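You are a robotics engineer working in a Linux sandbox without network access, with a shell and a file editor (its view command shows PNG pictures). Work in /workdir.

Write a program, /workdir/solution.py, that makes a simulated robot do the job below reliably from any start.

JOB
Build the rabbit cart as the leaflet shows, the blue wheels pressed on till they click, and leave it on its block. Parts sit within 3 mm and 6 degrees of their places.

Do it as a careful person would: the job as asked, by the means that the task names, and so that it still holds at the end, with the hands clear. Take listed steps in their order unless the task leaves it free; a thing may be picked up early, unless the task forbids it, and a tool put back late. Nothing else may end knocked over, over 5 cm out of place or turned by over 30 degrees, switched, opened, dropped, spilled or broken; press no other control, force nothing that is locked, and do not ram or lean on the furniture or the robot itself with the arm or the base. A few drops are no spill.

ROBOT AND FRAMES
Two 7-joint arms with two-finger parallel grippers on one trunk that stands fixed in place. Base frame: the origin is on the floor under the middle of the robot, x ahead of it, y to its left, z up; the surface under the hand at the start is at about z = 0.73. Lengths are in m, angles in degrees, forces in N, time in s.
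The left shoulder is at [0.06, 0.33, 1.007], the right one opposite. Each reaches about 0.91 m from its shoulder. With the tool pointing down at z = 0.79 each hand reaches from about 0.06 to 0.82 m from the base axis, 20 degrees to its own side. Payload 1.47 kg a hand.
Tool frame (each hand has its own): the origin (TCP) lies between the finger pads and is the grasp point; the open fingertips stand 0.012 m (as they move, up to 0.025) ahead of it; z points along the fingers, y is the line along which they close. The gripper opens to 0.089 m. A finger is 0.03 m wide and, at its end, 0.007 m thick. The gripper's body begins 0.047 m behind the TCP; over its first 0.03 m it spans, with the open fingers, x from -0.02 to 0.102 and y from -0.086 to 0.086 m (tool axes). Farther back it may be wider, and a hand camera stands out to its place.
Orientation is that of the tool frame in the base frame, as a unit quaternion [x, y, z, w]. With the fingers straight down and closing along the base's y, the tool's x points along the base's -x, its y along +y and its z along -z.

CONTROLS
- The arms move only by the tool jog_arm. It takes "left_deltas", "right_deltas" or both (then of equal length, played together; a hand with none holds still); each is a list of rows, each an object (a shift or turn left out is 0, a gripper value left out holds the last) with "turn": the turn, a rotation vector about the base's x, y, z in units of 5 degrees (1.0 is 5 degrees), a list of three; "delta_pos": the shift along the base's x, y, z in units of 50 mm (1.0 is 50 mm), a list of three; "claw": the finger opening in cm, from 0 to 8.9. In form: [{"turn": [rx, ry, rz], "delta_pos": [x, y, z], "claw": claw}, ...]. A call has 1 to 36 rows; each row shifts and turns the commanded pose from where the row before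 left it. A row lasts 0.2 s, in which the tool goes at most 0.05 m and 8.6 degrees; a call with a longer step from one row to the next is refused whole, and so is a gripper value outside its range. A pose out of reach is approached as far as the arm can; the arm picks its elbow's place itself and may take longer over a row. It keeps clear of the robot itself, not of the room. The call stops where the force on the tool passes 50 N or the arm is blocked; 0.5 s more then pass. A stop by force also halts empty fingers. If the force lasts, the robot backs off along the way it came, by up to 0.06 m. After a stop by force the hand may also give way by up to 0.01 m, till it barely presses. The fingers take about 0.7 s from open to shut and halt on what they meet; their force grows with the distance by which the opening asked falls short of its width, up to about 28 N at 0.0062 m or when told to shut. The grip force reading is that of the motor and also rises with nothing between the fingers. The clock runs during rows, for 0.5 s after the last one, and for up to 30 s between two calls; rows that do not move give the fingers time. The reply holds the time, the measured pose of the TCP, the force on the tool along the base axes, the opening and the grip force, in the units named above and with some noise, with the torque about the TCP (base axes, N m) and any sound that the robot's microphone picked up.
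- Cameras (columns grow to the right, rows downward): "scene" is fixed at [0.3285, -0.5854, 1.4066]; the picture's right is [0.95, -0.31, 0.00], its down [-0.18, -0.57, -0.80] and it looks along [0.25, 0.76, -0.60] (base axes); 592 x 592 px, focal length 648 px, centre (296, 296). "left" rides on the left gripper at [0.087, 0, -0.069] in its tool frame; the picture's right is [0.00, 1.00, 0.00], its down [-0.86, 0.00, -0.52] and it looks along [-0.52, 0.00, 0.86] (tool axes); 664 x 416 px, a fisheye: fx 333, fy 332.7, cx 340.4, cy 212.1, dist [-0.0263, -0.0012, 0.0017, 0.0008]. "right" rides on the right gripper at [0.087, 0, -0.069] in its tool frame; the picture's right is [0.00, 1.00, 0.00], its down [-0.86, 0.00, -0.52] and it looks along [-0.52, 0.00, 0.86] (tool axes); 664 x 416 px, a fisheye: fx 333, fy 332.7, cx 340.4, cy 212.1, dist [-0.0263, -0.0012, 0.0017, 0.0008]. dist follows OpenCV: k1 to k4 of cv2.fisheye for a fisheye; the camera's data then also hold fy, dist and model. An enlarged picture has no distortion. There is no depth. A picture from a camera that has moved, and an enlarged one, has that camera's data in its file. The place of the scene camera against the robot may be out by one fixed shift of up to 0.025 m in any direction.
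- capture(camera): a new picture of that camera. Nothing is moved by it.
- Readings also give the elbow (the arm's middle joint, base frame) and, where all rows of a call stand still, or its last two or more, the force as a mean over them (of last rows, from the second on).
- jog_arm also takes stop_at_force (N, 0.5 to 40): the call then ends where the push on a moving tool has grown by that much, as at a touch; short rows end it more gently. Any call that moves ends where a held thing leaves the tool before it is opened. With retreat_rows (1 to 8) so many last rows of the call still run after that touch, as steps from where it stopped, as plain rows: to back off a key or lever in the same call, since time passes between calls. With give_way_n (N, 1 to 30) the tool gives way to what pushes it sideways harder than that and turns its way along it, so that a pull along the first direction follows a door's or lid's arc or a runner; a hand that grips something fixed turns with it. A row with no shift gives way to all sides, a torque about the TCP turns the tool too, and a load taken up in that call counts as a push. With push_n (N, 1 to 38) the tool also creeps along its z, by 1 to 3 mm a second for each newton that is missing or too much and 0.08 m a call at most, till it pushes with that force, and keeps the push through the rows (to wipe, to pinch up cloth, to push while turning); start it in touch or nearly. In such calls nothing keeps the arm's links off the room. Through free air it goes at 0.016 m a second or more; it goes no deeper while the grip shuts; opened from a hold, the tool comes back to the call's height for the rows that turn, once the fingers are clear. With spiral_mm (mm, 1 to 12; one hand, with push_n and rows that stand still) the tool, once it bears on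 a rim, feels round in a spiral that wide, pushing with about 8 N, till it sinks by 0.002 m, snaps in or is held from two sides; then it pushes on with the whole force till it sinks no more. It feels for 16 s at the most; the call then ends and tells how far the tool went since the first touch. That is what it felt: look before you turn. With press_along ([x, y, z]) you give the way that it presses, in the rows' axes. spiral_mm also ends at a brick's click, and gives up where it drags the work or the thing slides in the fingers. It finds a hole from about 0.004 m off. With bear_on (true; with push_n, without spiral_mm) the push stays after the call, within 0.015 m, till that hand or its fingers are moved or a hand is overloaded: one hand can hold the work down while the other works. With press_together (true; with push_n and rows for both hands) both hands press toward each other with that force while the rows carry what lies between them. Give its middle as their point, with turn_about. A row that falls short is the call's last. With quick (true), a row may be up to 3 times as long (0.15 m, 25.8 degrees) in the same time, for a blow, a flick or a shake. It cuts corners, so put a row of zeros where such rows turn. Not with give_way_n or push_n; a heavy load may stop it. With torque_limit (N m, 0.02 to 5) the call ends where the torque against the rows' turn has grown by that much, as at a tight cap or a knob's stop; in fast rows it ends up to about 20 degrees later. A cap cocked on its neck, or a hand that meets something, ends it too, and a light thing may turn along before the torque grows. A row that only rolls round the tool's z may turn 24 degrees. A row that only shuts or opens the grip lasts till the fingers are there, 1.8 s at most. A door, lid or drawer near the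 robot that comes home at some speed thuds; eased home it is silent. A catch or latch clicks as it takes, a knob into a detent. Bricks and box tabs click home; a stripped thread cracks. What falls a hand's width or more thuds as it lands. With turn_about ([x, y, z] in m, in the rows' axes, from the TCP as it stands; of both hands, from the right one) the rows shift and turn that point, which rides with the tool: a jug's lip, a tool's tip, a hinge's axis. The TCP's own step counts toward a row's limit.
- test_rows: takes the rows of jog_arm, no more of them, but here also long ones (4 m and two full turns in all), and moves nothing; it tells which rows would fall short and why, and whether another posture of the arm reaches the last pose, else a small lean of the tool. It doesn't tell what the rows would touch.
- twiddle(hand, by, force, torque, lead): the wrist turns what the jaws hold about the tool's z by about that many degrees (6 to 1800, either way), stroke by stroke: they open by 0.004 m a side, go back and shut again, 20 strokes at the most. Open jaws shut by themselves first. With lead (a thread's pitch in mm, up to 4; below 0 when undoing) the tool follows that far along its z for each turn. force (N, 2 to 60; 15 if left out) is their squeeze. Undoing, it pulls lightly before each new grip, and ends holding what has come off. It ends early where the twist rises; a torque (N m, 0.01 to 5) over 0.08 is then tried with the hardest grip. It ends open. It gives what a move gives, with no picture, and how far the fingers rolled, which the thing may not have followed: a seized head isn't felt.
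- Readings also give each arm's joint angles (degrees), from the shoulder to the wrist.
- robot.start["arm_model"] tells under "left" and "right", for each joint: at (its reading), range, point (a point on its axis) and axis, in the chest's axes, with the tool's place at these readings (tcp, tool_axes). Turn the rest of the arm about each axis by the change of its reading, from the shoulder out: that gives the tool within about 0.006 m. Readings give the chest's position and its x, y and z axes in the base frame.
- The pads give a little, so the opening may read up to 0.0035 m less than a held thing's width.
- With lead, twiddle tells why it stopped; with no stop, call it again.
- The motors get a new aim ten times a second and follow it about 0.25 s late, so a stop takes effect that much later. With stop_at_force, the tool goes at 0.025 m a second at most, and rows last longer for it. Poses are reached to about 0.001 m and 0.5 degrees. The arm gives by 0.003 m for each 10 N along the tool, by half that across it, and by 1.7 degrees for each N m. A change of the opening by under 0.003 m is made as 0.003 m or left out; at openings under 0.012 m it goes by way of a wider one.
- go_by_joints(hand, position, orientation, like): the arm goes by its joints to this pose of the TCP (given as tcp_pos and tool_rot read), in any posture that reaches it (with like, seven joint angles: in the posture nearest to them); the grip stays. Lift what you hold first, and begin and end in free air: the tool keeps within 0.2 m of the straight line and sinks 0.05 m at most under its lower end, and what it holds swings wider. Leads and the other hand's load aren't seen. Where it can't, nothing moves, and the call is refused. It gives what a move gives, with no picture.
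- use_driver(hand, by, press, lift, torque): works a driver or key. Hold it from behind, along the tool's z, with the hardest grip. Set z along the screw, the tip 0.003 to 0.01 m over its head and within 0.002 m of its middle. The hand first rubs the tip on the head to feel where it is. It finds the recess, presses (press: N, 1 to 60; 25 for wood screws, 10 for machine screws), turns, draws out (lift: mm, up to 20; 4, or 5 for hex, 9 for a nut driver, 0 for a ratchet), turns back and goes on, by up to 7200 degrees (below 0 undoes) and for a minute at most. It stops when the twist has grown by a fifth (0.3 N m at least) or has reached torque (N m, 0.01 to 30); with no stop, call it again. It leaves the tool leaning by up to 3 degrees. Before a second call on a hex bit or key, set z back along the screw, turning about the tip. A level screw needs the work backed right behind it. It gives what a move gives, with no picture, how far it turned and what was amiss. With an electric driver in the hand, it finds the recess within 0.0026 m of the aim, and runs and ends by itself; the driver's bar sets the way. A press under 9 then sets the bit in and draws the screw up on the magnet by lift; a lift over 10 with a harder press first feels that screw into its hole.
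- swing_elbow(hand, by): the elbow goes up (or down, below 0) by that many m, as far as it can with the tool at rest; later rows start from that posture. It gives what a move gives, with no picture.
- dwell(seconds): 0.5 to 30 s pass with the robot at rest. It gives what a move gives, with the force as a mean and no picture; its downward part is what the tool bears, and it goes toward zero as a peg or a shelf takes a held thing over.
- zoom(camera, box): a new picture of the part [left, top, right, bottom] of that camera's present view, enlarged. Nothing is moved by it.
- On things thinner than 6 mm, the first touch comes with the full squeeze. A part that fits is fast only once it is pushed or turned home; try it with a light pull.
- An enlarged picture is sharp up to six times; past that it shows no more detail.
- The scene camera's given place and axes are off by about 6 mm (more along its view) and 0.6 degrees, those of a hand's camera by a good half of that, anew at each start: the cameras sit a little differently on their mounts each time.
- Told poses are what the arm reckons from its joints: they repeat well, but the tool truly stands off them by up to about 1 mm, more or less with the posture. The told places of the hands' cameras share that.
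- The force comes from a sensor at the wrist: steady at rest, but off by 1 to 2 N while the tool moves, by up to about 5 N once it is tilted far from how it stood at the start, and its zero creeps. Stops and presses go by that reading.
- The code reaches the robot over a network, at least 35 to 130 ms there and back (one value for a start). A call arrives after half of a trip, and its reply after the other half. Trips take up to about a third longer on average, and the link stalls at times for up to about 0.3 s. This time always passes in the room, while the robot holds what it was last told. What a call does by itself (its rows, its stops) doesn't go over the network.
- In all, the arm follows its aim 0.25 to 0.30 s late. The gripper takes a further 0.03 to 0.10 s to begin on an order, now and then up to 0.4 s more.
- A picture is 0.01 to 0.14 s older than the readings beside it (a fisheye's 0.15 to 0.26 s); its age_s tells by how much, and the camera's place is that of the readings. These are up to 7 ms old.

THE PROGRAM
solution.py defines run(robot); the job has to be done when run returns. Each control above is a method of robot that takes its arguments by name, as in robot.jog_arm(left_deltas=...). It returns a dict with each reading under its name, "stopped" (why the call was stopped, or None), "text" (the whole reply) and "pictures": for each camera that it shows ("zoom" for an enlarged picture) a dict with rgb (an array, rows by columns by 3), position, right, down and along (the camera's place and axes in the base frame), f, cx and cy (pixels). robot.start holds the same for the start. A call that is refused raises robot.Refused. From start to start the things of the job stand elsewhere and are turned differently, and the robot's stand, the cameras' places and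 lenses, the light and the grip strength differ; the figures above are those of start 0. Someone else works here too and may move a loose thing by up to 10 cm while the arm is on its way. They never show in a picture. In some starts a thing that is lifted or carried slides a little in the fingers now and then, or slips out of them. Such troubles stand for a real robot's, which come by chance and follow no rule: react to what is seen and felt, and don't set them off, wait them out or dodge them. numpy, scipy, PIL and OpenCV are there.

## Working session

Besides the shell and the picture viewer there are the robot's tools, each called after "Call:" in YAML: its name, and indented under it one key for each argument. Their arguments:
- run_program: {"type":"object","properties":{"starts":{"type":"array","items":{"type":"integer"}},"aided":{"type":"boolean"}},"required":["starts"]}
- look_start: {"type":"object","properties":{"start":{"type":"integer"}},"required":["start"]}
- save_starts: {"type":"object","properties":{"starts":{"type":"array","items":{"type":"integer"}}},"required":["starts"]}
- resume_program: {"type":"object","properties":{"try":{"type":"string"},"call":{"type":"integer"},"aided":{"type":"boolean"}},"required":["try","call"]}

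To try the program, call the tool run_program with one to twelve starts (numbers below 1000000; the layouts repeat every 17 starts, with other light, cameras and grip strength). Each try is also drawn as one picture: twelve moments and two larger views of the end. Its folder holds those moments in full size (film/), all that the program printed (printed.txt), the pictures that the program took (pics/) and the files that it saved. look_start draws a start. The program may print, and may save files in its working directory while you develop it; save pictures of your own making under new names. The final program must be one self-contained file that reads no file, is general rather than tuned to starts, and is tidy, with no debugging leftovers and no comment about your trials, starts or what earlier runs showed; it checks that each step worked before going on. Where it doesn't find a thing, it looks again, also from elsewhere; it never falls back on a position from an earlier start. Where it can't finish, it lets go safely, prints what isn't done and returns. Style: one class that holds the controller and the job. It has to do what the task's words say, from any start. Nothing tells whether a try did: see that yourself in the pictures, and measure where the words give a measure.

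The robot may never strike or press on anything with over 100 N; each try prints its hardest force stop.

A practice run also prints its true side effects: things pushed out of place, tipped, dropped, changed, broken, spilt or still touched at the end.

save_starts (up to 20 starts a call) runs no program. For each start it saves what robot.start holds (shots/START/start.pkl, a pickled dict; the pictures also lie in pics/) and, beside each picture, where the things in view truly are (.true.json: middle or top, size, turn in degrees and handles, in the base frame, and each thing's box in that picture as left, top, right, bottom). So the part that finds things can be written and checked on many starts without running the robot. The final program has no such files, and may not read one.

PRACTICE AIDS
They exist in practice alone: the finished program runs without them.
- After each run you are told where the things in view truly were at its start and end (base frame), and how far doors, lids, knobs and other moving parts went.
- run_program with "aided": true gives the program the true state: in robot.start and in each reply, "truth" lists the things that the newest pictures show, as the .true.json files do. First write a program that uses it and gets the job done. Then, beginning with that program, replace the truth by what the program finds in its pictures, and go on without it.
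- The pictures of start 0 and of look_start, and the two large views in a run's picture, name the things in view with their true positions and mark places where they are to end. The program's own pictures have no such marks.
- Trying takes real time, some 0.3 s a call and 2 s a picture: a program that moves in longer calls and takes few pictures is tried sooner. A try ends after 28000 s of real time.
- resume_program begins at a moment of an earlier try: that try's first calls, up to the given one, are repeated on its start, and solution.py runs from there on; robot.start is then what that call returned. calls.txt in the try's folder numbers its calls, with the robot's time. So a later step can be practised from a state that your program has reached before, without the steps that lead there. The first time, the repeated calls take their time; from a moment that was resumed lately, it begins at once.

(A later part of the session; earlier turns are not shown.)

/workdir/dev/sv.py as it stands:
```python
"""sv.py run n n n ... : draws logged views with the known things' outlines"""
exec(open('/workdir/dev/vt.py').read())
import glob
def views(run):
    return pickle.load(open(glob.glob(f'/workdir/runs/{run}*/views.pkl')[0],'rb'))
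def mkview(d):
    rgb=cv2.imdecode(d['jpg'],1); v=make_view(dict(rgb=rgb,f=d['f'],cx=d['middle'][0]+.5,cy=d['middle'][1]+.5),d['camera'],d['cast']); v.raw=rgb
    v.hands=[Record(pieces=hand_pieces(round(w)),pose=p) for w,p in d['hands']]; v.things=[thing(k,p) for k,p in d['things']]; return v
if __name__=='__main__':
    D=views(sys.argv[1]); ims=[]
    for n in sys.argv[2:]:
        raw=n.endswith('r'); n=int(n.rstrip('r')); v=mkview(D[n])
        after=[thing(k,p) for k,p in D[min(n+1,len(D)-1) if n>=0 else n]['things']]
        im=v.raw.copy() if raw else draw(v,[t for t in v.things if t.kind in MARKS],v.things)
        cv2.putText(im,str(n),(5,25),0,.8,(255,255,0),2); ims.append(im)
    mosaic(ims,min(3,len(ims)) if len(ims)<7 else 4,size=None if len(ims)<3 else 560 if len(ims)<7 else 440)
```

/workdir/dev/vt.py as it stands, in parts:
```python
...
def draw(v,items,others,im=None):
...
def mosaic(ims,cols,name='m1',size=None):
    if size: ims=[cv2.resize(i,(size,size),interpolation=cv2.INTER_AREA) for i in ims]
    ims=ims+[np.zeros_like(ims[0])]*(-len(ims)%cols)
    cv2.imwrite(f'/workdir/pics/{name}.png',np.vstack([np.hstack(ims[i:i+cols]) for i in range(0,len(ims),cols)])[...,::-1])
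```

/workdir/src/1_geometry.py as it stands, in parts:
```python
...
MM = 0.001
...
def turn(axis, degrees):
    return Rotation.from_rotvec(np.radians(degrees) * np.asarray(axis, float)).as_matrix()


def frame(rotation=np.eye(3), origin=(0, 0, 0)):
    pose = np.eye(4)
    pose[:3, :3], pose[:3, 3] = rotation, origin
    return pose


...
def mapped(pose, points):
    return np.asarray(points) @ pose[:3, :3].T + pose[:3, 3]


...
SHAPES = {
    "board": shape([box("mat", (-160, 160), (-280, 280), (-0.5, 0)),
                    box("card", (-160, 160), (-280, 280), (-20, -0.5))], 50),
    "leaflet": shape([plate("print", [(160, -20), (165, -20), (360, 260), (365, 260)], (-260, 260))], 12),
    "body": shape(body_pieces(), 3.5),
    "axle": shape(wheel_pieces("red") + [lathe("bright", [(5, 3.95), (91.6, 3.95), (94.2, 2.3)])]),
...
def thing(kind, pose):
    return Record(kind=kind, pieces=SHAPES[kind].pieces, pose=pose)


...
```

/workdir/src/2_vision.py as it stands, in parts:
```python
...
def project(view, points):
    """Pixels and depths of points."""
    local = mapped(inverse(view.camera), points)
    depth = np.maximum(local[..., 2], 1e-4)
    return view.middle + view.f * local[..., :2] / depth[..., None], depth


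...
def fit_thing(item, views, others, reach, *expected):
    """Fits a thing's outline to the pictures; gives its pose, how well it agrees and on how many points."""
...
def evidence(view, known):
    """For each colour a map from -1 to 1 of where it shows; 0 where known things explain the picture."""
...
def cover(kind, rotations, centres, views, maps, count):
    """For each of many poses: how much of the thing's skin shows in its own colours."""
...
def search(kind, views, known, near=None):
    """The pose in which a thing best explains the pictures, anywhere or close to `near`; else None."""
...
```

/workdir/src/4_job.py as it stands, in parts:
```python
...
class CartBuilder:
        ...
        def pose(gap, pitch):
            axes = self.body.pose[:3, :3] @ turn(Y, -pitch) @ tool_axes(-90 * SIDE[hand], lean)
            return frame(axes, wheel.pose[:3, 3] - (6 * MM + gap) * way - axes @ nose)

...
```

View /workdir/pics/m1.png

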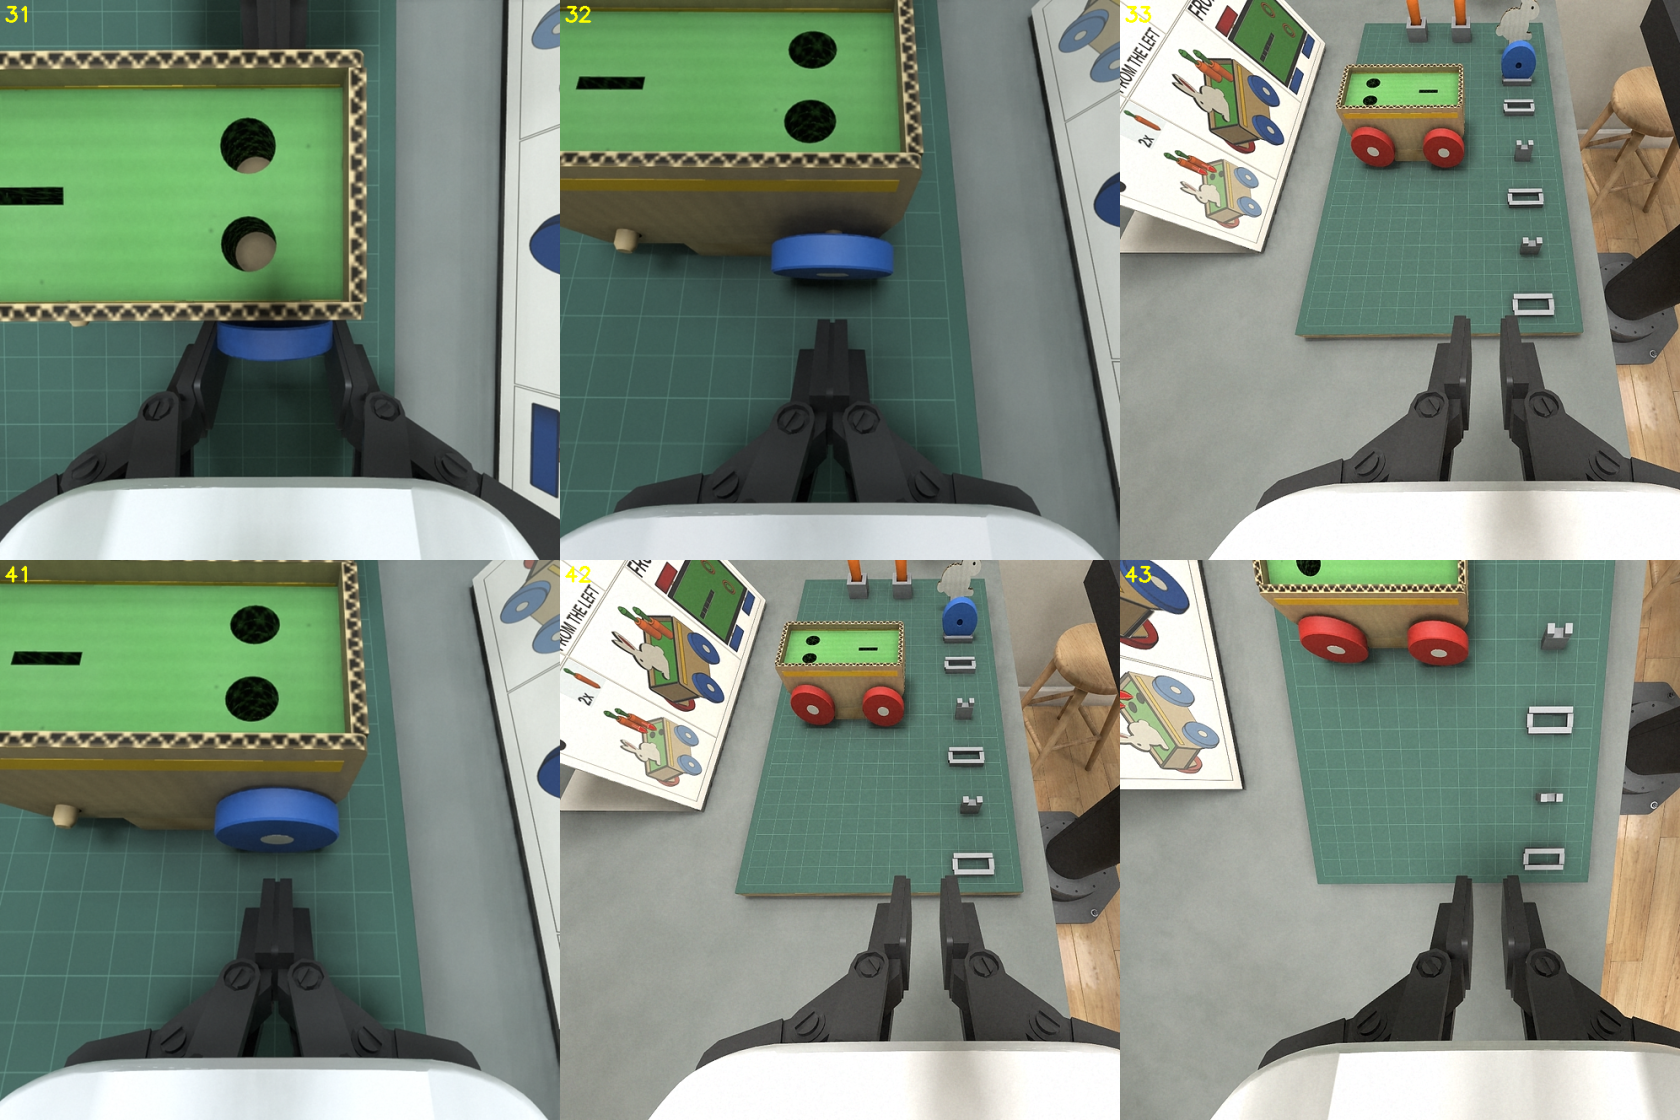

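```bash
cd /workdir && grep -nE "search|!!|HEARD|fit_part|mount_wheel|lay_better|stopped" runs/022_start6/log.txt | cut -c1-160 | sed -n 9,40p; echo; grep -nE "search|!!|HEARD|fit_part|mount_wheel|lay_better|stopped" runs/022_start10/log.txt | cut -c1-160 | sed -n 9,70p
```

```text
55:  56.8 fit_part the rear axle
124: 128.9    search axle near None 0.8s
125: 128.9    !! watch_entry the axle is not where it was expected
126: 128.9   !! insert the axle is not where it was expected
127: 128.9  !! fit_part the axle is not where it was expected
162: 154.2 fit_part the front axle
218: 193.9 mount_wheel the rear blue wheel
275: 238.0    stopped: stopped in row 5 (right hand): the force on the tool changed by as much as was asked; the commanded pose now lies on the row's line, as f
276: 238.0   =feel False e [ 0.8 -5.3  0.4] [0. 0. 0.] F [ 2.6 -2.2 -1. ] stopped in row 5 (right hand): the force on the tool changed by as much as was asked; 
321: 274.6   HEARD snap
340: 287.7 mount_wheel the front blue wheel
411: 358.3   HEARD snap
430: 371.4 fit_part the rabbit
488: 429.5    stopped: stopped in row 3 (right hand): the force on the tool changed by as much as was asked; the commanded pose now lies on the row's line, as f
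489: 429.5   =feel False e [-0.7 -0.6 10.8] [ 0.2 -0.1 -0.2] F [2.  0.5 0.3] stopped in row 3 (right hand): the force on the tool changed by as much as was aske
528: 462.8 fit_part the first carrot
578: 507.2 fit_part the second carrot

55:  54.8 fit_part the rear axle
107: 123.2 fit_part the front axle
171: 167.1 mount_wheel the rear blue wheel
213: 208.3    stopped: stopped in row 5 (right hand): the force on the tool changed by as much as was asked; the commanded pose now lies on the row's line, as f
214: 208.3   =feel False e [ 1.1 -4.9 -0.1] [0. 0. 0.] F [ 0.  -0.6 -0.2] stopped in row 5 (right hand): the force on the tool changed by as much as was asked; 
244: 226.5   search wheel near None 0.9s
245: 226.5   !! touch_cap the wheel is not where it was expected
246: 226.5  !! mount_wheel the wheel is not where it was expected
281: 254.3 mount_wheel the rear blue wheel
302: 276.5    stopped: stopped in row 3 (right hand): the force on the tool changed by as much as was asked; the commanded pose now lies on the row's line, as f
303: 276.5   =feel False e [-0.3 -1.3 -0. ] [-0.2  0.5  0.2] F [ 0.2 -0.6 -0.3] stopped in row 3 (right hand): the force on the tool changed by as much as was a
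314: 289.0   HEARD snap
359: 329.0  search wheel  wheel [ 91.9 -44.9  30.4] z[-1.  57.3  0.3] x 3.3s
369: 329.0 mount_wheel the front blue wheel
434: 399.7   HEARD snap
453: 412.5 fit_part the rabbit
524: 477.7 fit_part the first carrot
566: 517.7 fit_part the second carrot
597: 550.5    stopped: stopped in row 8 (right hand): the force on the tool changed by as much as was asked; the commanded pose now lies on the row's line, as f
598: 550.5   =feel False e [ 1.  -0.1  2.6] [0. 0. 0.] F [-0.8  0.2  1. ] stopped in row 8 (right hand): the force on the tool changed by as much as was asked; 
611: 558.3    stopped: stopped in row 9 (right hand): the force on the tool changed by as much as was asked; the commanded pose now lies on the row's line, as f
612: 558.3   =feel False e [-0.1  0.4  2.8] [0. 0. 0.] F [-0.8  0.5  0.7] stopped in row 9 (right hand): the force on the tool changed by as much as was asked; 
633: 569.6    stopped: stopped in row 9 (right hand): the force on the tool changed by as much as was asked; the commanded pose now lies on the row's line, as f
634: 569.6   =feel False e [0.3 0.7 2.6] [0. 0. 0.] F [-0.6  0.4  0.5] stopped in row 9 (right hand): the force on the tool changed by as much as was asked; the
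646: 576.8    stopped: stopped in row 8 (right hand): the force on the tool changed by as much as was asked; the commanded pose now lies on the row's line, as f
647: 576.8   =feel False e [-0.2  0.5  2.8] [0. 0. 0.] F [-0.5  0.4  1.1] stopped in row 8 (right hand): the force on the tool changed by as much as was asked; 
666: 586.9    stopped: stopped in row 9 (right hand): the force on the tool changed by as much as was asked; the commanded pose now lies on the row's line, as f
667: 586.9   =feel False e [0.  1.1 2.7] [0. 0. 0.] F [-0.5 -0.   1.2] stopped in row 9 (right hand): the force on the tool changed by as much as was asked; the
688: 598.0    stopped: stopped in row 8 (right hand): the force on the tool changed by as much as was asked; the commanded pose now lies on the row's line, as f
689: 598.0   =feel False e [-0.7 -1.6  4.1] [-0.1  0.1  0. ] F [ 0.1 -0.7 -0.2] stopped in row 8 (right hand): the force on the tool changed by as much as was a
710: 608.5    stopped: stopped in row 9 (right hand): the force on the tool changed by as much as was asked; the commanded pose now lies on the row's line, as f
711: 608.5   =feel False e [0.2 0.7 2.5] [0. 0. 0.] F [-0.8  0.3  0.5] stopped in row 9 (right hand): the force on the tool changed by as much as was asked; the
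717: 611.9   !! insert the carrot does not go in
718: 611.9  !! fit_part the carrot does not go in
761: 652.5 fit_part the second carrot
776: 677.2    !! travel the carrot slipped out of the fingers
777: 677.2   !! insert the carrot slipped out of the fingers
778: 677.2  !! fit_part the carrot slipped out of the fingers
804: 704.5  search carrot  carrot [  19.9 -139.8    9. ] z[-17.7 -54.5   0.8] x 3.5s
814: 704.5 fit_part the second carrot
```

```bash
cd /workdir && sed -n 55,128p runs/022_start6/log.txt | cut -c1-230; sed -n 566,618p runs/022_start10/log.txt | cut -c1-200;
```

```text
  56.8 fit_part the rear axle
  56.8  park right
  56.8  choose the rear axle
  56.8    unreachable [90.3 66.8 38.2](h-90 l-40,0) left hand would fall short: row 2, 3, 4 (row 2: the arm is stretched; short by 0.054 m and 2.0 degrees; no clear posture reaches the last pose from here)
  56.8    unreachable [90.3 65.2 41.3](h-90 l-30,0) left hand would fall short: row 2, 3, 4 (row 2: the arm is stretched; short by 0.059 m and 3.0 degrees; no clear posture reaches the last pose from here)
  56.8    unreachable [89.  66.8 38.1](h-94 l-40,-8) left hand would fall short: row 4 (row 4: the arm is stretched; short by 0.019 m and 0.0 degrees; no clear posture reaches the last pose from here; it does with the tool turned 
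  56.8    unreachable [91.5 66.8 38.1](h-86 l-40,8) left hand would fall short: row 2, 3, 4 (row 2: the arm is stretched; short by 0.101 m and 5.0 degrees; no clear posture reaches the last pose from here)
  56.8    unreachable [88.4 65.2 41.2](h-93 l-30,-9) left hand would fall short: row 4 (row 4: the arm is stretched; short by 0.019 m and 0.0 degrees; no clear posture reaches the last pose from here; it does with the tool turned 
  56.8    unreachable [92.1 65.2 41.2](h-87 l-30,9) left hand would fall short: row 2, 3, 4 (row 2: the arm is stretched; short by 0.111 m and 8.0 degrees; no clear posture reaches the last pose from here)
  56.8    unreachable [90.3 63.1 44.1](h-90 l-20,0) left hand would fall short: row 2, 3, 4 (row 2: the arm is stretched; short by 0.073 m and 7.0 degrees; no clear posture reaches the last pose from here)
  56.8    unreachable [87.9 63.1 43.9](h-92 l-20,-10) left hand would fall short: row 2, 3, 4 (row 2: the arm is stretched; short by 0.014 m and 1.0 degrees; no clear posture reaches the last pose from here; it does with the tool 
  56.8    unreachable [92.6 63.1 43.9](h-88 l-20,10) left hand would fall short: row 2, 3, 4 (row 2: the arm is stretched; short by 0.12 m and 12.0 degrees; no clear posture reaches the last pose from here)
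  56.8    unreachable [90.3 63.6 35.9](h-90 l-50,0) left hand would fall short: row 2, 3, 4 (row 2: the arm is stretched; short by 0.049 m and 0.0 degrees; no clear posture reaches the last pose from here)
  56.8   =plan axle plan axle (51, 1, 290) cost 3.1 pad [ 9.5  0.  17.7] tool [-104.8  119.2   39. ] (h-90 l-20,0) -> (h-94 l-20,-19) 2.0s
  56.8    unreachable [90.3 66.8 38.2](h-90 l-40,0) left hand would fall short: row 2, 3, 4 (row 2: the arm is stretched; short by 0.054 m and 2.0 degrees; no clear posture reaches the last pose from here)
  56.8    unreachable [90.3 65.2 41.3](h-90 l-30,0) left hand would fall short: row 2, 3, 4 (row 2: the arm is stretched; short by 0.059 m and 3.0 degrees; no clear posture reaches the last pose from here)
  56.8    unreachable [89.  66.8 38.1](h-94 l-40,-8) left hand would fall short: row 4 (row 4: the arm is stretched; short by 0.019 m and 0.0 degrees; no clear posture reaches the last pose from here; it does with the tool turned 
  56.8    unreachable [91.5 66.8 38.1](h-86 l-40,8) left hand would fall short: row 2, 3, 4 (row 2: the arm is stretched; short by 0.101 m and 5.0 degrees; no clear posture reaches the last pose from here)
  56.8    unreachable [88.4 65.2 41.2](h-93 l-30,-9) left hand would fall short: row 4 (row 4: the arm is stretched; short by 0.019 m and 0.0 degrees; no clear posture reaches the last pose from here; it does with the tool turned 
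  56.8    unreachable [92.1 65.2 41.2](h-87 l-30,9) left hand would fall short: row 2, 3, 4 (row 2: the arm is stretched; short by 0.111 m and 8.0 degrees; no clear posture reaches the last pose from here)
  56.8    unreachable [90.3 63.1 44.1](h-90 l-20,0) left hand would fall short: row 2, 3, 4 (row 2: the arm is stretched; short by 0.073 m and 7.0 degrees; no clear posture reaches the last pose from here)
  56.8    unreachable [87.9 63.1 43.9](h-92 l-20,-10) left hand would fall short: row 2, 3, 4 (row 2: the arm is stretched; short by 0.014 m and 1.0 degrees; no clear posture reaches the last pose from here; it does with the tool 
  56.8    unreachable [92.6 63.1 43.9](h-88 l-20,10) left hand would fall short: row 2, 3, 4 (row 2: the arm is stretched; short by 0.12 m and 12.0 degrees; no clear posture reaches the last pose from here)
  56.8    unreachable [90.3 63.6 35.9](h-90 l-50,0) left hand would fall short: row 2, 3, 4 (row 2: the arm is stretched; short by 0.049 m and 0.0 degrees; no clear posture reaches the last pose from here)
  56.8   =plan axle plan axle (51, 1, 290) cost 3.1 pad [ 9.5  0.  17.7] tool [-104.8  264.1   39. ] (h-90 l-20,0) -> (h-94 l-20,-19) 2.1s
  56.8  pick plan axle (51, 1, 290) cost 3.1 pad [ 9.5  0.  17.7] tool [-104.8  119.2   39. ] (h-90 l-20,0) -> (h-94 l-20,-19)
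  96.0   =claw left 64 63.6 0.0s
  99.0   =travel left [-104.8  119.2   84. ](h-90 l-20,0) e [ 0.7  0.6 -0.3] [-0.1  0.1  0. ] F [0. 0. 0.]  0.1s
  99.0   look#8 left f491 located [ 0.  -0.1 -0.2]
  99.0   fit axle agree 0.97/213 d [-0.  -0.1 -0.1] [0.1 0.  0.1]
 104.0   =feel True e [-0.4 -0.1 -0.6] [-0.1  0.1  0. ] F [-0.6  0.2  0. ]  0.0s
 104.0   =settle e [-0.4 -0.1 -0.6] [-0.1  0.1  0. ] F [-0.6  0.2  0. ]  0.0s
 105.8   =claw left 0 50.8 0.0s
 105.8  insert the rear axle ['left']
 105.8   lift
 115.0    =feel True e [-0.5  0.4  0.4] [ 0.2 -0.  -0. ] F [-0.3  0.1  0.6]  0.0s
 115.0   =travel left [ 85.5 164.1  56.7](h-94 l-21,-19) e [-0.5  0.4  0.4] [ 0.2 -0.  -0. ] F [-0.3  0.1  0.6]  0.1s
 115.0    look#9 left f308 located [-0.2  0.4  0. ]
 115.0    fit axle agree 0.97/212 d [ 0.2 -0.5 -0.1] [ 0.3 -0.   0.3]
 115.0    fit body agree 0.97/132 d [ 0.1 -0.1  0.1] [-0.  -0.2  0.1]
 115.0   =watch_entry {'gap': 104.35, 'miss': 13.41, 'angle': 0.53} grip [ 9.9 -0.5 17.5] [53.6 -0.2 20.1] body [45.4  0.1 -0.1] z[-0.2  0.  57.3] x[57.3  0.1  0.2] 0.4s
 117.6    =feel True e [0.1 0.1 0.1] [-0.2  0.1  0.3] F [-0.2 -0.2  0.2]  0.0s
 117.6    =settle e [0.1 0.1 0.1] [-0.2  0.1  0.3] F [-0.2 -0.2  0.2]  0.0s
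 117.6     look#10 left f294 located [0.2 0.1 0.1]
 117.6     fit axle agree 0.97/202 d [-0.1 -0.2 -0. ] [ 0.1  0.  -0.2]
 117.6     fit body agree 0.95/193 d [-0.  -0.  -0.2] [ 0.1  0.2 -0.1]
 117.6    =watch_entry {'gap': 92.24, 'miss': 0.83, 'angle': 0.33} grip [10.1 -0.4 17.6] [53.6  0.  20.1] body [45.4  0.  -0.4] z[ 0.1 -0.  57.3] x[57.3 -0.  -0.1] 0.5s
 119.5    =feel True e [ 0.3 -0.4  0.2] [-0.2  0.  -0.3] F [ 0.1  0.4 -0.1]  0.0s
 119.5    =settle e [ 0.3 -0.4  0.2] [-0.2  0.  -0.3] F [ 0.1  0.4 -0.1]  0.0s
 119.5     look#11 left f294 located [-0.1 -0.2 -0.1]
 119.5     fit axle agree 0.95/202 d [0.1 0.1 0.1] [-0.1 -0.   0.1]
 119.5     fit body agree 0.94/207 d [-0.2  0.1  0.1] [ 0.1  0.2 -0.1]
 119.5    =watch_entry {'gap': 91.47, 'miss': 0.88, 'angle': 0.4} grip [10.  -0.5 17.5] [53.7 -0.1 20. ] body [45.1  0.1 -0.3] z[ 0.3 -0.1 57.3] x[57.3 -0.1 -0.3] 0.3s
 119.5   =line_up 92 {'gap': 91.47, 'miss': 0.88, 'angle': 0.4} 0.9s
 121.6   =feel True e [ 0.4  0.6 -0.2] [ 0.1 -0.1  0. ] F [ 0.5  0.1 -0.4]  0.0s
 121.6    look#12 left f290 located [0.8 0.9 0.2]
 121.6    fit axle agree 0.94/189 d [-0.2 -0.4 -0.5] [ 0.1  0.  -0.4]
 121.6    fit body agree 0.93/391 d [0.1 0.1 0.3] [-0.2 -0.5 -0.1]
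 121.6   =watch_entry {'gap': 80.95, 'miss': 0.76, 'angle': 0.39} grip [10.3 -0.2 18. ] [53.7  0.3 20. ] body [45.2  0.2  0. ] z[-0.2  0.1 57.3] x[57.3 -0.2  0.2] 0.5s
 121.6   =line_up 80 {'gap': 80.95, 'miss': 0.76, 'angle': 0.39} 0.0s
 126.3   =feel True e [-0.4  0.5  0.3] [-0.   0.1 -0.2] F [0.1 0.2 0.2]  0.0s
 126.3    look#13 left f280 located [-0.7 -0.8  0.1]
 126.3    fit axle agree 0.78/98 d [0.1 0.6 0.1] [ 0.2 -0.   0.2]
 126.3    fit body agree 0.81/474 d [-0.8 -0.3  0.6] [ 0.1  0.4 -0.3]
 126.3   =watch_entry {'gap': 22.84, 'miss': 0.58, 'angle': 0.11} grip [ 9.8 -0.3 17.7] [53.6  0.2 20.3] body [44.4 -0.1  0.7] z[ 0.2  0.  57.3] x[57.3 -0.5 -0.2] 0.4s
 126.3   =line_up 22 {'gap': 22.84, 'miss': 0.58, 'angle': 0.11} 0.0s
 128.9   =feel True e [ 0.4 -0.5 -0.6] [-0.   0.   0.2] F [ 0.1 -0.   0. ]  0.0s
 128.9    look#14 left f278 located [-0.  -0.1 -0.2]
 128.9    fit axle agree 0.96/27 d [-0.   0.2  0.1] [ 0. -0.  0.]
 128.9    search axle near None 0.8s
 128.9    !! watch_entry the axle is not where it was expected
 128.9   !! insert the axle is not where it was expected
 128.9  !! fit_part the axle is not where it was expected
 128.9 make_safe
 517.7 fit_part the second carrot
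 520.6  =travel left [ 15.2 160.1 110. ](h-90 l-60,-0) e [ 0.2 -0.3 -0. ] [ 0.2  0.4 -0.2] F [-0.2 -0.3  0.4]  0.0s
 520.6  choose the second carrot
 520.6   =plan carrot plan carrot (18, 1, 210) cost 1.1 pad [-12.5   0.   58.3] tool [ -24.  -255.7   56.1] (h60 l26,-15) -> (h60 l26,-15) 0.5s
 520.6  pick plan carrot (18, 1, 210) cost 1.1 pad [-12.5   0.   58.3] tool [ -24.  -255.7   56.1] (h60 l26,-15) -> (h60 l26,-15)
 522.6   =claw right 32 32.4 0.0s
 528.1    =feel True e [0.7 0.3 0.7] [0.1 0.1 0.5] F [ 0.2  0.  -0.1]  0.0s
 528.1   =travel right [ -24.  -255.7  101.1](h60 l26,-15) e [0.7 0.3 0.7] [0.1 0.1 0.5] F [ 0.2  0.  -0.1]  0.3s
 528.1   look#82 right f569 located [ 0.4 -0.1  0.1]
 528.1   fit carrot agree 0.95/64 d [1.1 0.8 0.2] [ 0.6 -1.  -0. ]
 533.1   =feel True e [ 1.  -0.   0.6] [ 0.   0.  -0.1] F [-0.4 -0.  -0.1]  0.0s
 534.3   =settle e [-0.5 -0.  -0.3] [ 0.   0.  -0.1] F [-0.4  0.2 -0.1]  0.0s
 535.8   =claw right 0 17.6 0.0s
 535.8  insert the second carrot ('left', 'right')
 535.8   lift
 543.0    =feel True e [ 0.1 -0.   0.1] [ 0.3 -0.  -0.3] F [-0.4  0.1  0.2]  0.0s
 543.0   =travel right [ 74.7 -30.3 152.4](h60 l25,-14) e [ 0.1 -0.   0.1] [ 0.3 -0.  -0.3] F [-0.4  0.1  0.2]  0.2s
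 543.0    look#83 left f513 located [-0.1  0.3  0.1]
 543.0    look#84 right f376 located [-0. -0.  0.]
 543.0    fit carrot agree 0.71/192 d [-1.3 -1.7 -0.5] [-0.6  0.5  0. ]
 543.0    fit carrot agree 0.91/193 d [-1.4 -1.4 -0. ] [-1.6  0.1  0. ]
 543.0    fit body agree 0.76/613 d [ 0.   0.1 -0. ] [ 0.1 -0.   0. ]
 543.0   =watch_entry {'gap': 50.2, 'miss': 1.58, 'angle': 1.44} grip [-12.8   0.5  57.5] [ 29.1  -1.3 -49.3] body [46.2  0.5 -0.1] z[ 0.1 -0.1 57.3] x[57.3  0.3 -0.1] 1.4s
 546.9    =feel True e [-0.6  0.4  0.3] [0.  0.1 0.2] F [-0.4 -0.  -0.1]  0.0s
 546.9    =settle e [-0.6  0.4  0.3] [0.  0.1 0.2] F [-0.4 -0.  -0.1]  0.0s
 546.9     look#85 left f542 located [-0.   0.1  0.1]
 546.9     look#86 right f352 located [ 0.1  0.2 -0.1]
 546.9     fit carrot agree 0.88/161 d [-0.1 -0.1  0.2] [ 0.1 -0.  -0. ]
 546.9     fit body agree 0.76/626 d [ 0.  -0.1 -0.1] [-0.1 -0.  -0. ]
 546.9    =watch_entry {'gap': 28.42, 'miss': 1.0, 'angle': 0.23} grip [-12.8   0.4  57.2] [ 29.   -1.3 -49.4] body [46.2  0.4 -0.1] z[ 0.   0.1 57.3] x[57.3  0.3 -0. ] 1.2s
 546.9   =line_up 28 {'gap': 28.42, 'miss': 1.0, 'angle': 0.23} 1.2s
 550.5    stopped: stopped in row 8 (right hand): the force on the tool changed by as much as was asked; the commanded pose now lies on the row's line, as far along as the tool got
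 550.5   =feel False e [ 1.  -0.1  2.6] [0. 0. 0.] F [-0.8  0.2  1. ] stopped in row 8 (right hand): the force on the tool changed by as much as was asked; the commanded pose now lies on the row's lin
 550.5    look#87 left f572 located [-0.1  0.   0.1]
 550.5    look#88 right f329 located [-0.1 -0.2  0.1]
 550.5    fit carrot agree 0.89/100 d [0.1 0.2 0. ] [-0.1 -0.   0. ]
 550.5    fit body agree 0.78/610 d [ 0. -0. -0.] [0.  0.2 0.2]
 550.5   =watch_entry {'gap': 4.89, 'miss': 0.41, 'angle': 0.05} grip [-12.6   0.4  57.3] [ 29.1  -1.4 -49.3] body [46.2  0.4 -0.1] z[ 0.2  0.  57.3] x[57.3  0.5 -0.2] 1.1s
 554.0    look#89 left f540 located [ 0.  -0.  -0.1]
 554.0    look#90 right f350 located [-0.   0.1 -0. ]
 554.0    fit carrot agree 0.91/159 d [-0.1 -0.1  0.2] [ 0.2  0.  -0. ]
 554.0    fit body agree 0.75/625 d [-0.   0.1  0.1] [ 0.  -0.2 -0.2]
 554.0    fit body agree 0.75/625 d [-0.   0.1  0.1] [ 0.  -0.2 -0.2]
 554.0   =watch_entry {'gap': 27.9, 'miss': 0.61, 'angle': 0.24} grip [-12.6   0.3  57.1] [ 29.   -1.2 -49.4] body [46.2  0.5 -0. ] z[ 0.1 -0.  57.3] x[57.3  0.3 -0.1] 1.8s
 554.0   =line_up 28 {'gap': 27.9, 'miss': 0.61, 'angle': 0.24} 0.0s
 558.3    stopped: stopped in row 9 (right hand): the force on the tool changed by as much as was asked; the commanded pose now lies on the row's line, as far along as the tool got
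 558.3   =feel False e [-0.1  0.4  2.8] [0. 0. 0.] F [-0.8  0.5  0.7] stopped in row 9 (right hand): the force on the tool changed by as much as was asked; the commanded pose now lies on the row's lin
 558.3    look#91 left f572 located [-0.  -0.1  0. ]
 558.3    look#92 right f328 located [0.3 0.  0. ]
 558.3    fit carrot agree 0.91/98 d [-0.3 -0.4 -0.1] [-0.1  0.2  0. ]
 558.3    fit body agree 0.75/621 d [ 0.  -0.1 -0.2] [-0.1 -0.   0. ]
 558.3    fit body agree 0.75/620 d [ 0.  -0.1 -0.2] [-0.1 -0.   0. ]
 558.3   =watch_entry {'gap': 4.88, 'miss': 0.63, 'angle': 0.37} grip [-13.1   0.3  56.9] [ 29.2  -1.2 -49.3] body [46.2  0.4 -0.3] z[ 0.   0.1 57.3] x[57.3  0.3 -0. ] 1.9s
```

```bash
cd /workdir && sed -n 718,780p runs/022_start10/log.txt | cut -c1-200; sed -n 814,870p runs/022_start10/log.txt | cut -c1-200
```

```text
 611.9  !! fit_part the carrot does not go in
 611.9 make_safe
 611.9  put_aside
 611.9   set_down [  19.8 -139.8    0. ](h-175 l-124,-130)
 619.3     =feel True e [ 0.2 -1.2 -1. ] [-0.1 -0.1 -0. ] F [-0.3  0.2 -0.3]  0.0s
 619.3    =travel right [  11.4 -156.2   70.7](h60 l27,-15) e [ 0.2 -1.2 -1. ] [-0.1 -0.1 -0. ] F [-0.3  0.2 -0.3]  0.1s
 619.3    look#121 right f422 located [ 0.   0.4 -0. ]
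 619.3    fit carrot agree 0.91/70 d [-0.3 -0.5 -0.1] [0.2 0.1 0. ]
 622.6    =feel True e [ 0.5 -0.   0.3] [-0.2 -0.2 -0. ] F [-0.4 -0.  -0.3]  0.0s
 622.6    let_go
 623.9     =claw right 26.6 26.3 0.0s
 625.9  park left
 628.6   =travel left [-50. 330. 180.](h-90 l-50,-0) e [-0.1 -0.6 -0.1] [ 0.1  0.1 -0.1] F [-0.  -0.1  0.6]  0.1s
 630.9   =claw left 14 14.0 0.0s
 630.9  park right
 634.0   =travel right [ -50. -330.  180.](h90 l50,-0) e [-0.4  0.2  0.2] [ 0.1 -0.  -0.2] F [ 0.2  0.  -0.2]  0.1s
 637.3   =claw right 14 13.7 0.0s
 638.5  look#122 left f317 located [-0.3 -0.1 -0.3]
 641.2  look#123 left f317 located [-0.1  0.1 -0.4]
 641.2  park left
 644.0   =travel left [-50. 330. 180.](h-90 l-50,-0) e [-0.6  0.2  0.6] [0.1 0.1 0.2] F [-0.  -0.4  0.4]  0.1s
 646.1  look#124 right f314 located [0.4 0.1 0.1]
 648.7  look#125 right f317 located [-0.1  0.   0. ]
 648.7  park right
 651.6   =travel right [ -50. -330.  180.](h90 l50,-0) e [-0.3 -0.7 -0.1] [ 0.1 -0.  -0.1] F [-0.   0.1 -0.3]  0.1s
 652.5  fit body agree 0.82/964 d [ 0.3 -0.1 -0.2] [ 0.  -0.5 -0.1]
 652.5  fit axle agree 0.95/113 d [ 1.1 -1.   0.4] [ 0.  -0.1 -1.5]
 652.5  fit axle agree 1.00/107 d [ 0.4  0.2 -0.1] [ 0.   0.1 -0.6]
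 652.5  fit wheel agree 1.00/108 d [-0.5  0.2  0. ] [-0.  -0.  -0.5]
 652.5  fit carrot agree 0.93/86 d [ 0.3 -0.5  0. ] [ 0.3  0.2 -0. ]
 652.5  fit carrot agree 0.94/71 d [ 0.4  0.3 -0.1] [-0.1 -0.1  0. ]
 652.5  fit rabbit agree 0.69/292 d [ 0.4 -0.1  0.1] [ 0.1 -0.  -0.3]
 652.5  fit rabbit agree 0.71/292 d [ 0.4 -0.1  0.1] [ 0.1 -0.  -0.5]
 652.5  fit wheel agree 0.98/111 d [-0.5 -1.  -0.4] [-0.1  0.  -1.1]
 652.5 =survey 
        body [46.5 -0.1 -0.3] z[-0.  -0.  57.3] x[57.3 -0.5  0. ] 
        axle [92.  44.3 30.6] z[ -0.9 -57.3   0.5] x 
        axle [ 1.5 46.3 30. ] z[ -0.3 -57.3   0.3] x 
        wheel [  1.1 -43.8  30.3] z[ 0.2 57.3  0.5] x 
        carrot [84.6 14.9 46. ] z[ 0.2 -0.3 57.3] x 
        carrot [  21.  -139.7    0.2] z[-0.   0.  57.3] x 
        rabbit [16.4  0.  49.9] z[ 0.1 -0.  57.3] x[57.3 -0.3 -0.1] 
        wheel [ 91.4 -45.9  30. ] z[ 0.2 57.3  0.2] x 3.9s
 652.5 fit_part the second carrot
 657.0  =travel left [ 15.2 160.1 110. ](h-90 l-60,-0) e [ 0.5  0.3 -0.1] [ 0.  -0.3 -0.4] F [ 0.1 -0.3  0.3]  0.1s
 657.0  choose the second carrot
 657.0   =plan carrot plan carrot (18, 1, 210) cost 0.7 pad [-24.    0.   52.8] tool [  18.2 -144.5   57.9] (h60 l26,-15) -> (h70 l28,-10) 0.2s
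 657.0  pick plan carrot (18, 1, 210) cost 0.7 pad [-24.    0.   52.8] tool [  18.2 -144.5   57.9] (h60 l26,-15) -> (h70 l28,-10)
 658.6   =claw right 32 32.4 0.0s
 663.9    =feel True e [ 0.5 -0.6 -0.4] [-0.3  0.3 -0. ] F [-0.4  0.1  0.2]  0.0s
 663.9   =travel right [  18.2 -144.5  102.9](h60 l26,-15) e [ 0.5 -0.6 -0.4] [-0.3  0.3 -0. ] F [-0.4  0.1  0.2]  0.2s
 663.9   look#126 right f561 located [-0.1 -0.4  0. ]
 663.9   fit carrot agree 1.00/76 d [0.2 0.2 0.1] [ 0.  -0.1  0.1]
 668.9   =feel True e [-0.1  0.4 -1. ] [ 0.  -0.1  0. ] F [-0.1  0.2 -0.3]  0.0s
 672.6   =settle e [ 0.   0.5 -0. ] [ 0.  -0.1  0. ] F [-0.4  0.1  0.2]  0.0s
 673.9   =claw right 0 17.6 0.0s
 673.9  insert the second carrot ('left', 'right')
 673.9   lift
 677.2    !! travel the carrot slipped out of the fingers
 677.2   !! insert the carrot slipped out of the fingers
 677.2  !! fit_part the carrot slipped out of the fingers
 677.2 make_safe
 677.2  park left
 704.5 fit_part the second carrot
 712.2  =travel left [ 15.2 160.1 110. ](h-90 l-60,-0) e [ 0.1 -0.6 -0.3] [-0.1 -0.1  0. ] F [0.  0.1 0.5]  0.1s
 712.2  choose the second carrot
 712.2   =plan carrot plan carrot (18, 1, 250) cost 9.9 pad [-42.3   0.   35.7] tool [   4.  -189.    28.8] (h-108 l18,-6) -> (h60 l60,-35) 0.7s
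 712.2  pick plan carrot (18, 1, 250) cost 9.9 pad [-42.3   0.   35.7] tool [   4.  -189.    28.8] (h-108 l18,-6) -> (h60 l60,-35)
 715.0   =claw right 32 32.0 0.0s
 723.0   =travel right [   4.  -189.    73.8](h-108 l18,-6) e [-1.   1.1  0.1] [0.1 0.  0.2] F [ 0.2  0.2 -0.4]  0.2s
 723.0   look#131 right f535 located [-1.4  1.3  0.7]
 723.0   fit carrot agree 0.97/120 d [-0.  -0.2 -1.1] [-0.9  0.4  0. ]
 728.0   =feel True e [-0.5 -0.2  0.6] [ 0.1 -0.  -0.4] F [-0.   0.3  0.8]  0.0s
 729.3   =settle e [-0.3 -0.1  0.5] [ 0.   0.1 -0.4] F [-2.1 -0.6  3.2]  0.0s
 730.7   =claw right 0 18.4 0.0s
 730.7  insert the second carrot ('left', 'right')
 730.7   lift
 743.7    =feel True e [-0.1  0.7  1.2] [-0.2  0.2  0.2] F [ 0.2 -0.3 -0.1]  0.0s
 743.7   =travel right [ 73.9 -32.2 148. ](h60 l60,-34) e [-0.1  0.7  1.2] [-0.2  0.2  0.2] F [ 0.2 -0.3 -0.1]  0.3s
 743.7    look#132 left f522 located [ 0.2 -0.2  0.3]
 743.7    look#133 right f401 located [ 0.6 -1.2 -0.4]
 743.7    fit carrot agree 0.79/168 d [ 4.3  7.  -0.4] [ 8.7 -5.5 -0.1]
 743.7    fit body agree 0.72/562 d [-0.1  0.3  0.1] [ 0.1  0.  -0.1]
 743.7    fit body agree 0.73/562 d [-0.1  0.3  0.1] [ 0.1  0.  -0.1]
 743.7   =watch_entry {'gap': 50.17, 'miss': 6.96, 'angle': 9.96} grip [-39.    1.2  44.9] [ 49.   -0.8 -29.7] body [46.4 -0.1 -0.2] z[ 0.   0.  57.3] x[57.3 -0.5 -0. ] 1.5s
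 747.5    =feel True e [-0.1 -0.  -0.5] [-0.1 -0.1 -0.1] F [-0.1  0.1 -0.2]  0.0s
 747.5    =settle e [-0.1 -0.  -0.5] [-0.1 -0.1 -0.1] F [-0.1  0.1 -0.2]  0.0s
 747.5     look#134 left f551 located [0.  0.1 0.3]
 747.5     look#135 right f383 located [ 0.3 -0.2 -0.3]
 747.5     fit carrot agree 0.70/143 d [0.1 0.1 0.7] [-0. -0.  0.]
 747.5     fit carrot agree 0.81/141 d [ 0.2 -0.1  1. ] [-1.1 -0.4  0. ]
 747.5     fit body agree 0.76/616 d [ 0.1 -0.   0. ] [ 0.  -0.   0.1]
 747.5    =watch_entry {'gap': 28.2, 'miss': 0.55, 'angle': 1.29} grip [-38.2   1.4  44.3] [ 49.4  -1.7 -29. ] body [46.5 -0.1 -0.1] z[ 0.   0.  57.3] x[57.3 -0.5 -0. ] 1.2s
 747.5   =line_up 28 {'gap': 28.2, 'miss': 0.55, 'angle': 1.29} 1.2s
 751.3   =feel True e [ 0.1 -0.2  0.4] [0. 0. 0.] F [ 0.1  0.1 -0.1]  0.0s
 751.3    look#136 left f583 located [ 0. -0.  0.]
 751.3    look#137 right f351 located [0.  0.3 0. ]
 751.3    fit carrot agree 0.86/81 d [-0.2 -0.6 -0.4] [-0.2 -0.2  0. ]
 751.3    fit body agree 0.75/624 d [ 0.  -0.2 -0. ] [-0.1  0.   0. ]
 751.3   =watch_entry {'gap': 2.01, 'miss': 0.83, 'angle': 1.5} grip [-38.8   1.5  44. ] [ 49.4  -2.  -29. ] body [46.5 -0.2 -0.1] z[ 0.   0.1 57.3] x[57.3 -0.5 -0. ] 1.2s
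 751.3   let_go
 753.9    =claw right 27.4 26.599999999999998 0.0s
 755.9  look#138 left f583 located [-0.1  0.1 -0.1]
 755.9  look#139 right f501 located [-0.1 -0.1  0.1]
 755.9  fit carrot agree 0.98/105 d [-0.5  0.7 -2. ] [1.3 0.8 0.1]
 755.9  fit body agree 0.76/623 d [ 0.  -0.  -0.1] [ 0. -0.  0.]
 755.9 make_safe
 755.9  park left
 759.8   =travel left [-50. 330. 180.](h-90 l-50,-0) e [ 0.1 -0.4 -0.5] [-0.3  0.1 -0.1] F [-0.2 -0.3  0.4]  0.1s
 760.8  park right
 764.4   =travel right [ -50. -330.  180.](h90 l50,-0) e [-0.4 -0.6 -0.9] [0.2 0.  0. ] F [-0.1  0.2 -0.4]  0.1s
 766.7   =claw right 14 14.0 0.0s
 767.9  look#140 left f318 located [-0.2 -0.  -0.2]
 770.5  look#141 left f315 located [ 0.   0.2 -0.3]
 770.5  park left
 773.3   =travel left [-50. 330. 180.](h-90 l-50,-0) e [-0.1  0.2 -0.4] [ 0.2 -0.2  0.1] F [-0.1  0.   0.6]  0.0s
 775.4  look#142 right f314 located [ 0.4  0.2 -0.2]
 777.9  look#143 right f316 located [ 0.2 -0.3  0.1]
 777.9  park right
 780.8   =travel right [ -50. -330.  180.](h90 l50,-0) e [-0.6 -0.7 -0.5] [-0.1  0.   0.2] F [-0.1 -0.  -0.5]  0.1s
```

```bash
cd /workdir && cat dev/vt.py && cat > dev/t1.py <<'E'
exec(open('/workdir/dev/sv.py').read().split("if __name__")[0])
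def ps(p): return '%s z%s'%(p[:3,3]*1000,np.degrees(p[:3,2]))
np.set_printoptions(precision=1,suppress=True,linewidth=200)
ims=[]
for run,n in [('022_start14',32),('022_start14',39),('022_start14',41),('022_start10',33),('022_start12',34),('022_start12',36)]:
    v=mkview(views(run)[n]); w=max([t for t in v.things if t.kind=='wheel'],key=lambda t:t.pose[0,3]); oth=[t for t in v.things if t is not w]
    print(run,n,ps(w.pose))
    best=None
    for tilt in (0,8,16,24):
        st=thing('wheel',frame(turn(X,-90+tilt),(w.pose[0,3],-0.047,0.030)))
        p,a,t=fit_thing(st,[v],oth,6*MM,3*MM,6); print('   ',tilt,ps(p),round(a,2),t)
        if best is None or a>best[0]: best=(a,p)
    maps=[evidence(v,oth)]; m=SHAPES['wheel']; p=best[1]
    print('   cover',cover('wheel',p[None,:3,:3],mapped(p,[m.centre]),[v],maps,len(m.skin)))
    r=search('wheel',[v],oth,near=w.pose); print('   search',None if r is None else ps(r))
    im=draw(v,[thing('wheel',p)],oth+[thing('wheel',p)]); c=project(v,p[:3,3])[0].astype(int)
    ims.append(cv2.resize(im[c[1]-100:c[1]+100,c[0]-100:c[0]+100],(500,500),interpolation=cv2.INTER_CUBIC))
mosaic(ims,3)
E
python dev/t1.py
```

```text
import pickle,time,sys
exec(''.join(open(f'/workdir/src/{n}').read() for n in ('1_geometry.py','2_vision.py','3_plans.py','4_job.py')))
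np.set_printoptions(precision=2,suppress=True,linewidth=220)
def layout(B0=(.045,0)):
    b=np.array([*B0,0]); T=[thing('body',frame(origin=b))]
    for k,p,R in [('axle',(-.15,.249,.0257),turn(X,90)),('axle',(-.15,.104,.0257),turn(X,90)),('wheel',(-.15,-.061,.0257),turn(X,-90)),('wheel',(-.15,-.126,.0257),turn(X,-90)),('rabbit',(-.15,-.195,0),np.eye(3)),('carrot',(-.06,-.24,0),np.eye(3)),('carrot',(.015,-.24,0),np.eye(3))]:
        T.append(thing(k,frame(R,b+p)))
    F=[thing('board',np.eye(4))]+[thing(t.kind+' holder',frame(origin=t.pose[:3,3]*[1,1,0])) for t in T]
    return T,F
def load(run,B=None,quiet=True):
    log=pickle.load(open(f'/workdir/runs/{run}/log.pkl','rb'))
    if log[-1]['tag']=='B': B=log.pop()['B']
    W=frame(origin=-np.array([B[0]-.045,B[1],.75])); V={}; E={}
    for e in log:
        h=e['cam']
        if h=='scene' or e['pic'].get('model'): continue
        tools={k:W@frame(Rotation.from_quat(e['read'][k+'_tool_rot']).as_matrix(),e['read'][k+'_tcp_pos']) for k in HANDS}
        told=W@camera_of(e['pic']); T=tools[h]
        v=make_view(e['pic'],T@E.get(h,np.eye(4))@inverse(T)@told,np.zeros(2)); v.raw=e['pic']['rgb']; v.tool=T; v.width=e['read'][h+'_width']; v.hand=h
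        v.hands=[Record(pieces=hand_pieces(round(e['read'][k+'_width']*1000)),pose=tools[k]) for k in HANDS]
        t0=time.time()
        if h not in E and e['pic']['f']<300: fit_camera(v,lambda v,r:edge_sightings(v,thing('board',np.eye(4)),[],r),[.015,.008,.004,.002],.005,.5)
        a=fit_camera(v,grid_sightings,[.004,.002,.001] if h in E or e['pic']['f']<300 else [.009,.004,.002,.001],.002 if h in E else .005,.3)
        if a: E[h]=inverse(T)@v.camera@inverse(told)@T
        D=inverse(T)@v.camera@inverse(told)@T
        if not quiet: print('%-8s'%e['tag'],'cast',v.cast,a,'dt',1000*T[:3,:3].T@(v.camera-told)[:3,3],'dr',turn_between(np.eye(4),D),'%.2fs'%(time.time()-t0))
        v.ok=a; V[e['tag']]=v
    return V
PAL={'mat':(0,90,70),'green':(0,255,0),'red':(255,0,0),'orange':(255,140,0),'blue':(0,60,255),'card':(170,130,70),'yellow':(255,255,0),'grey':(128,128,128)}
def classes(v): return sum(m[...,None]*np.array(PAL[k]) for k,m in v.likeness.items() if k in PAL).astype(np.uint8)
def draw(v,items,others,im=None):
    im=np.clip(v.rgb,0,255).astype(np.uint8) if im is None else im
    for it in items:
        o=[x for x in others if x is not it]
        P=outline(v,it,o)[0]; seen,_=edge_sightings(v,it,o,.0007)
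        good=seen[abs((seen[:,:3]*seen[:,3:6]).sum(1)-seen[:,6])<2*seen[:,7]+.00015,:3]
        for Q,c in ((P,(255,255,255)),(good,(255,0,255))):
            for u in project(v,Q)[0]: cv2.circle(im,(int(u[0]*16),int(u[1]*16)),18,c,-1,cv2.LINE_AA,4)
    return im
def mosaic(ims,cols,name='m1',size=None):
    if size: ims=[cv2.resize(i,(size,size),interpolation=cv2.INTER_AREA) for i in ims]
    ims=ims+[np.zeros_like(ims[0])]*(-len(ims)%cols)
    cv2.imwrite(f'/workdir/pics/{name}.png',np.vstack([np.hstack(ims[i:i+cols]) for i in range(0,len(ims),cols)])[...,::-1])
022_start14 32 [ 90.5 -49.3  31. ] z[-0.2 57.3 -0.5]
    0 [ 90.4 -51.5  29.2] z[ 0.  57.1  4.7] 0.51 103
    8 [ 90.4 -49.2  29.1] z[ 0.2 56.3 10.7] 0.68 99
    16 [ 90.4 -49.2  29.1] z[ 0.2 56.3 10.7] 0.69 99
    24 [ 90.4 -47.4  29.9] z[ 0.9 51.9 24.3] 0.54 63
   cover [0.1]
   search None
022_start14 39 [ 90.2 -49.7  29.6] z[ 0.  56.2 10.9]
    0 [ 90.7 -51.5  28.4] z[ 0.1 55.2 15.4] 0.87 89
    8 [ 90.7 -51.5  28.4] z[ 0.1 55.2 15.4] 0.87 89
    16 [ 90.7 -51.5  28.4] z[ 0.1 55.2 15.4] 0.87 89
    24 [ 90.7 -50.4  29. ] z[ 0.2 54.1 18.9] 0.89 89
   cover [0.1]
   search [ 90.7 -50.6  28.6] z[ 0.2 54.4 18. ]
022_start14 41 [ 90.2 -44.9  28.4] z[ 0.1 55.2 15.4]
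    0 [ 91.  -44.5  30.3] z[-0.  57.3  0.4] 0.99 107
    8 [ 91.  -44.5  30.3] z[-0.  57.3  0.4] 0.98 107
    16 [ 91.  -42.5  30.5] z[ 0.9 49.7 28.5] 0.93 57
    24 [ 91.  -42.3  30.7] z[ 0.9 49.4 29. ] 0.92 59
   cover [0.1]
   search [ 84.6 -37.    5.9] z[ 6.1 49.6 28.1]
022_start10 33 [ 91.8 -49.6  30.2] z[-0.2 57.3 -0.1]
    0 [ 91.9 -49.6  29. ] z[-1.4 56.4 10.2] 0.68 97
    8 [ 91.9 -49.6  29. ] z[-1.4 56.4 10.3] 0.68 97
    16 [ 91.9 -49.7  29.1] z[-1.4 56.3 10.3] 0.68 97
    24 [ 91.9 -48.4  29.7] z[-0.8 51.8 24.6] 0.52 63
   cover [0.1]
   search None
022_start12 34 [ 91.9 -49.1  29.9] z[-0.8 57.3 -0.2]
    0 [ 91.9 -49.7  29.6] z[-2.6 56.6  8.6] 0.81 106
    8 [ 91.9 -49.7  29.6] z[-2.6 56.6  8.6] 0.81 106
    16 [ 91.9 -49.7  29.6] z[-2.6 56.6  8.7] 0.81 106
    24 [ 91.8 -47.2  30.5] z[-3.2 48.5 30.4] 0.54 67
   cover [0.1]
   search [ 92.  -49.7  29.6] z[-2.4 56.6  8.7]
022_start12 36 [ 90.5 -44.9  29.7] z[-2.6 56.6  8.6]
    0 [ 90.5 -43.2  30.1] z[ 0.2 57.3  0.6] 0.99 109
    8 [ 90.5 -43.3  30.2] z[ 0.2 57.3  0.6] 0.97 109
    16 [ 90.4 -41.4  30.3] z[-0.3 50.5 27. ] 0.95 57
    24 [ 90.4 -41.3  30.5] z[-0.3 50.3 27.4] 0.91 58
   cover [0.1]
   search [ 96.  -36.5   8.2] z[-5.  49.9 27.7]
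```

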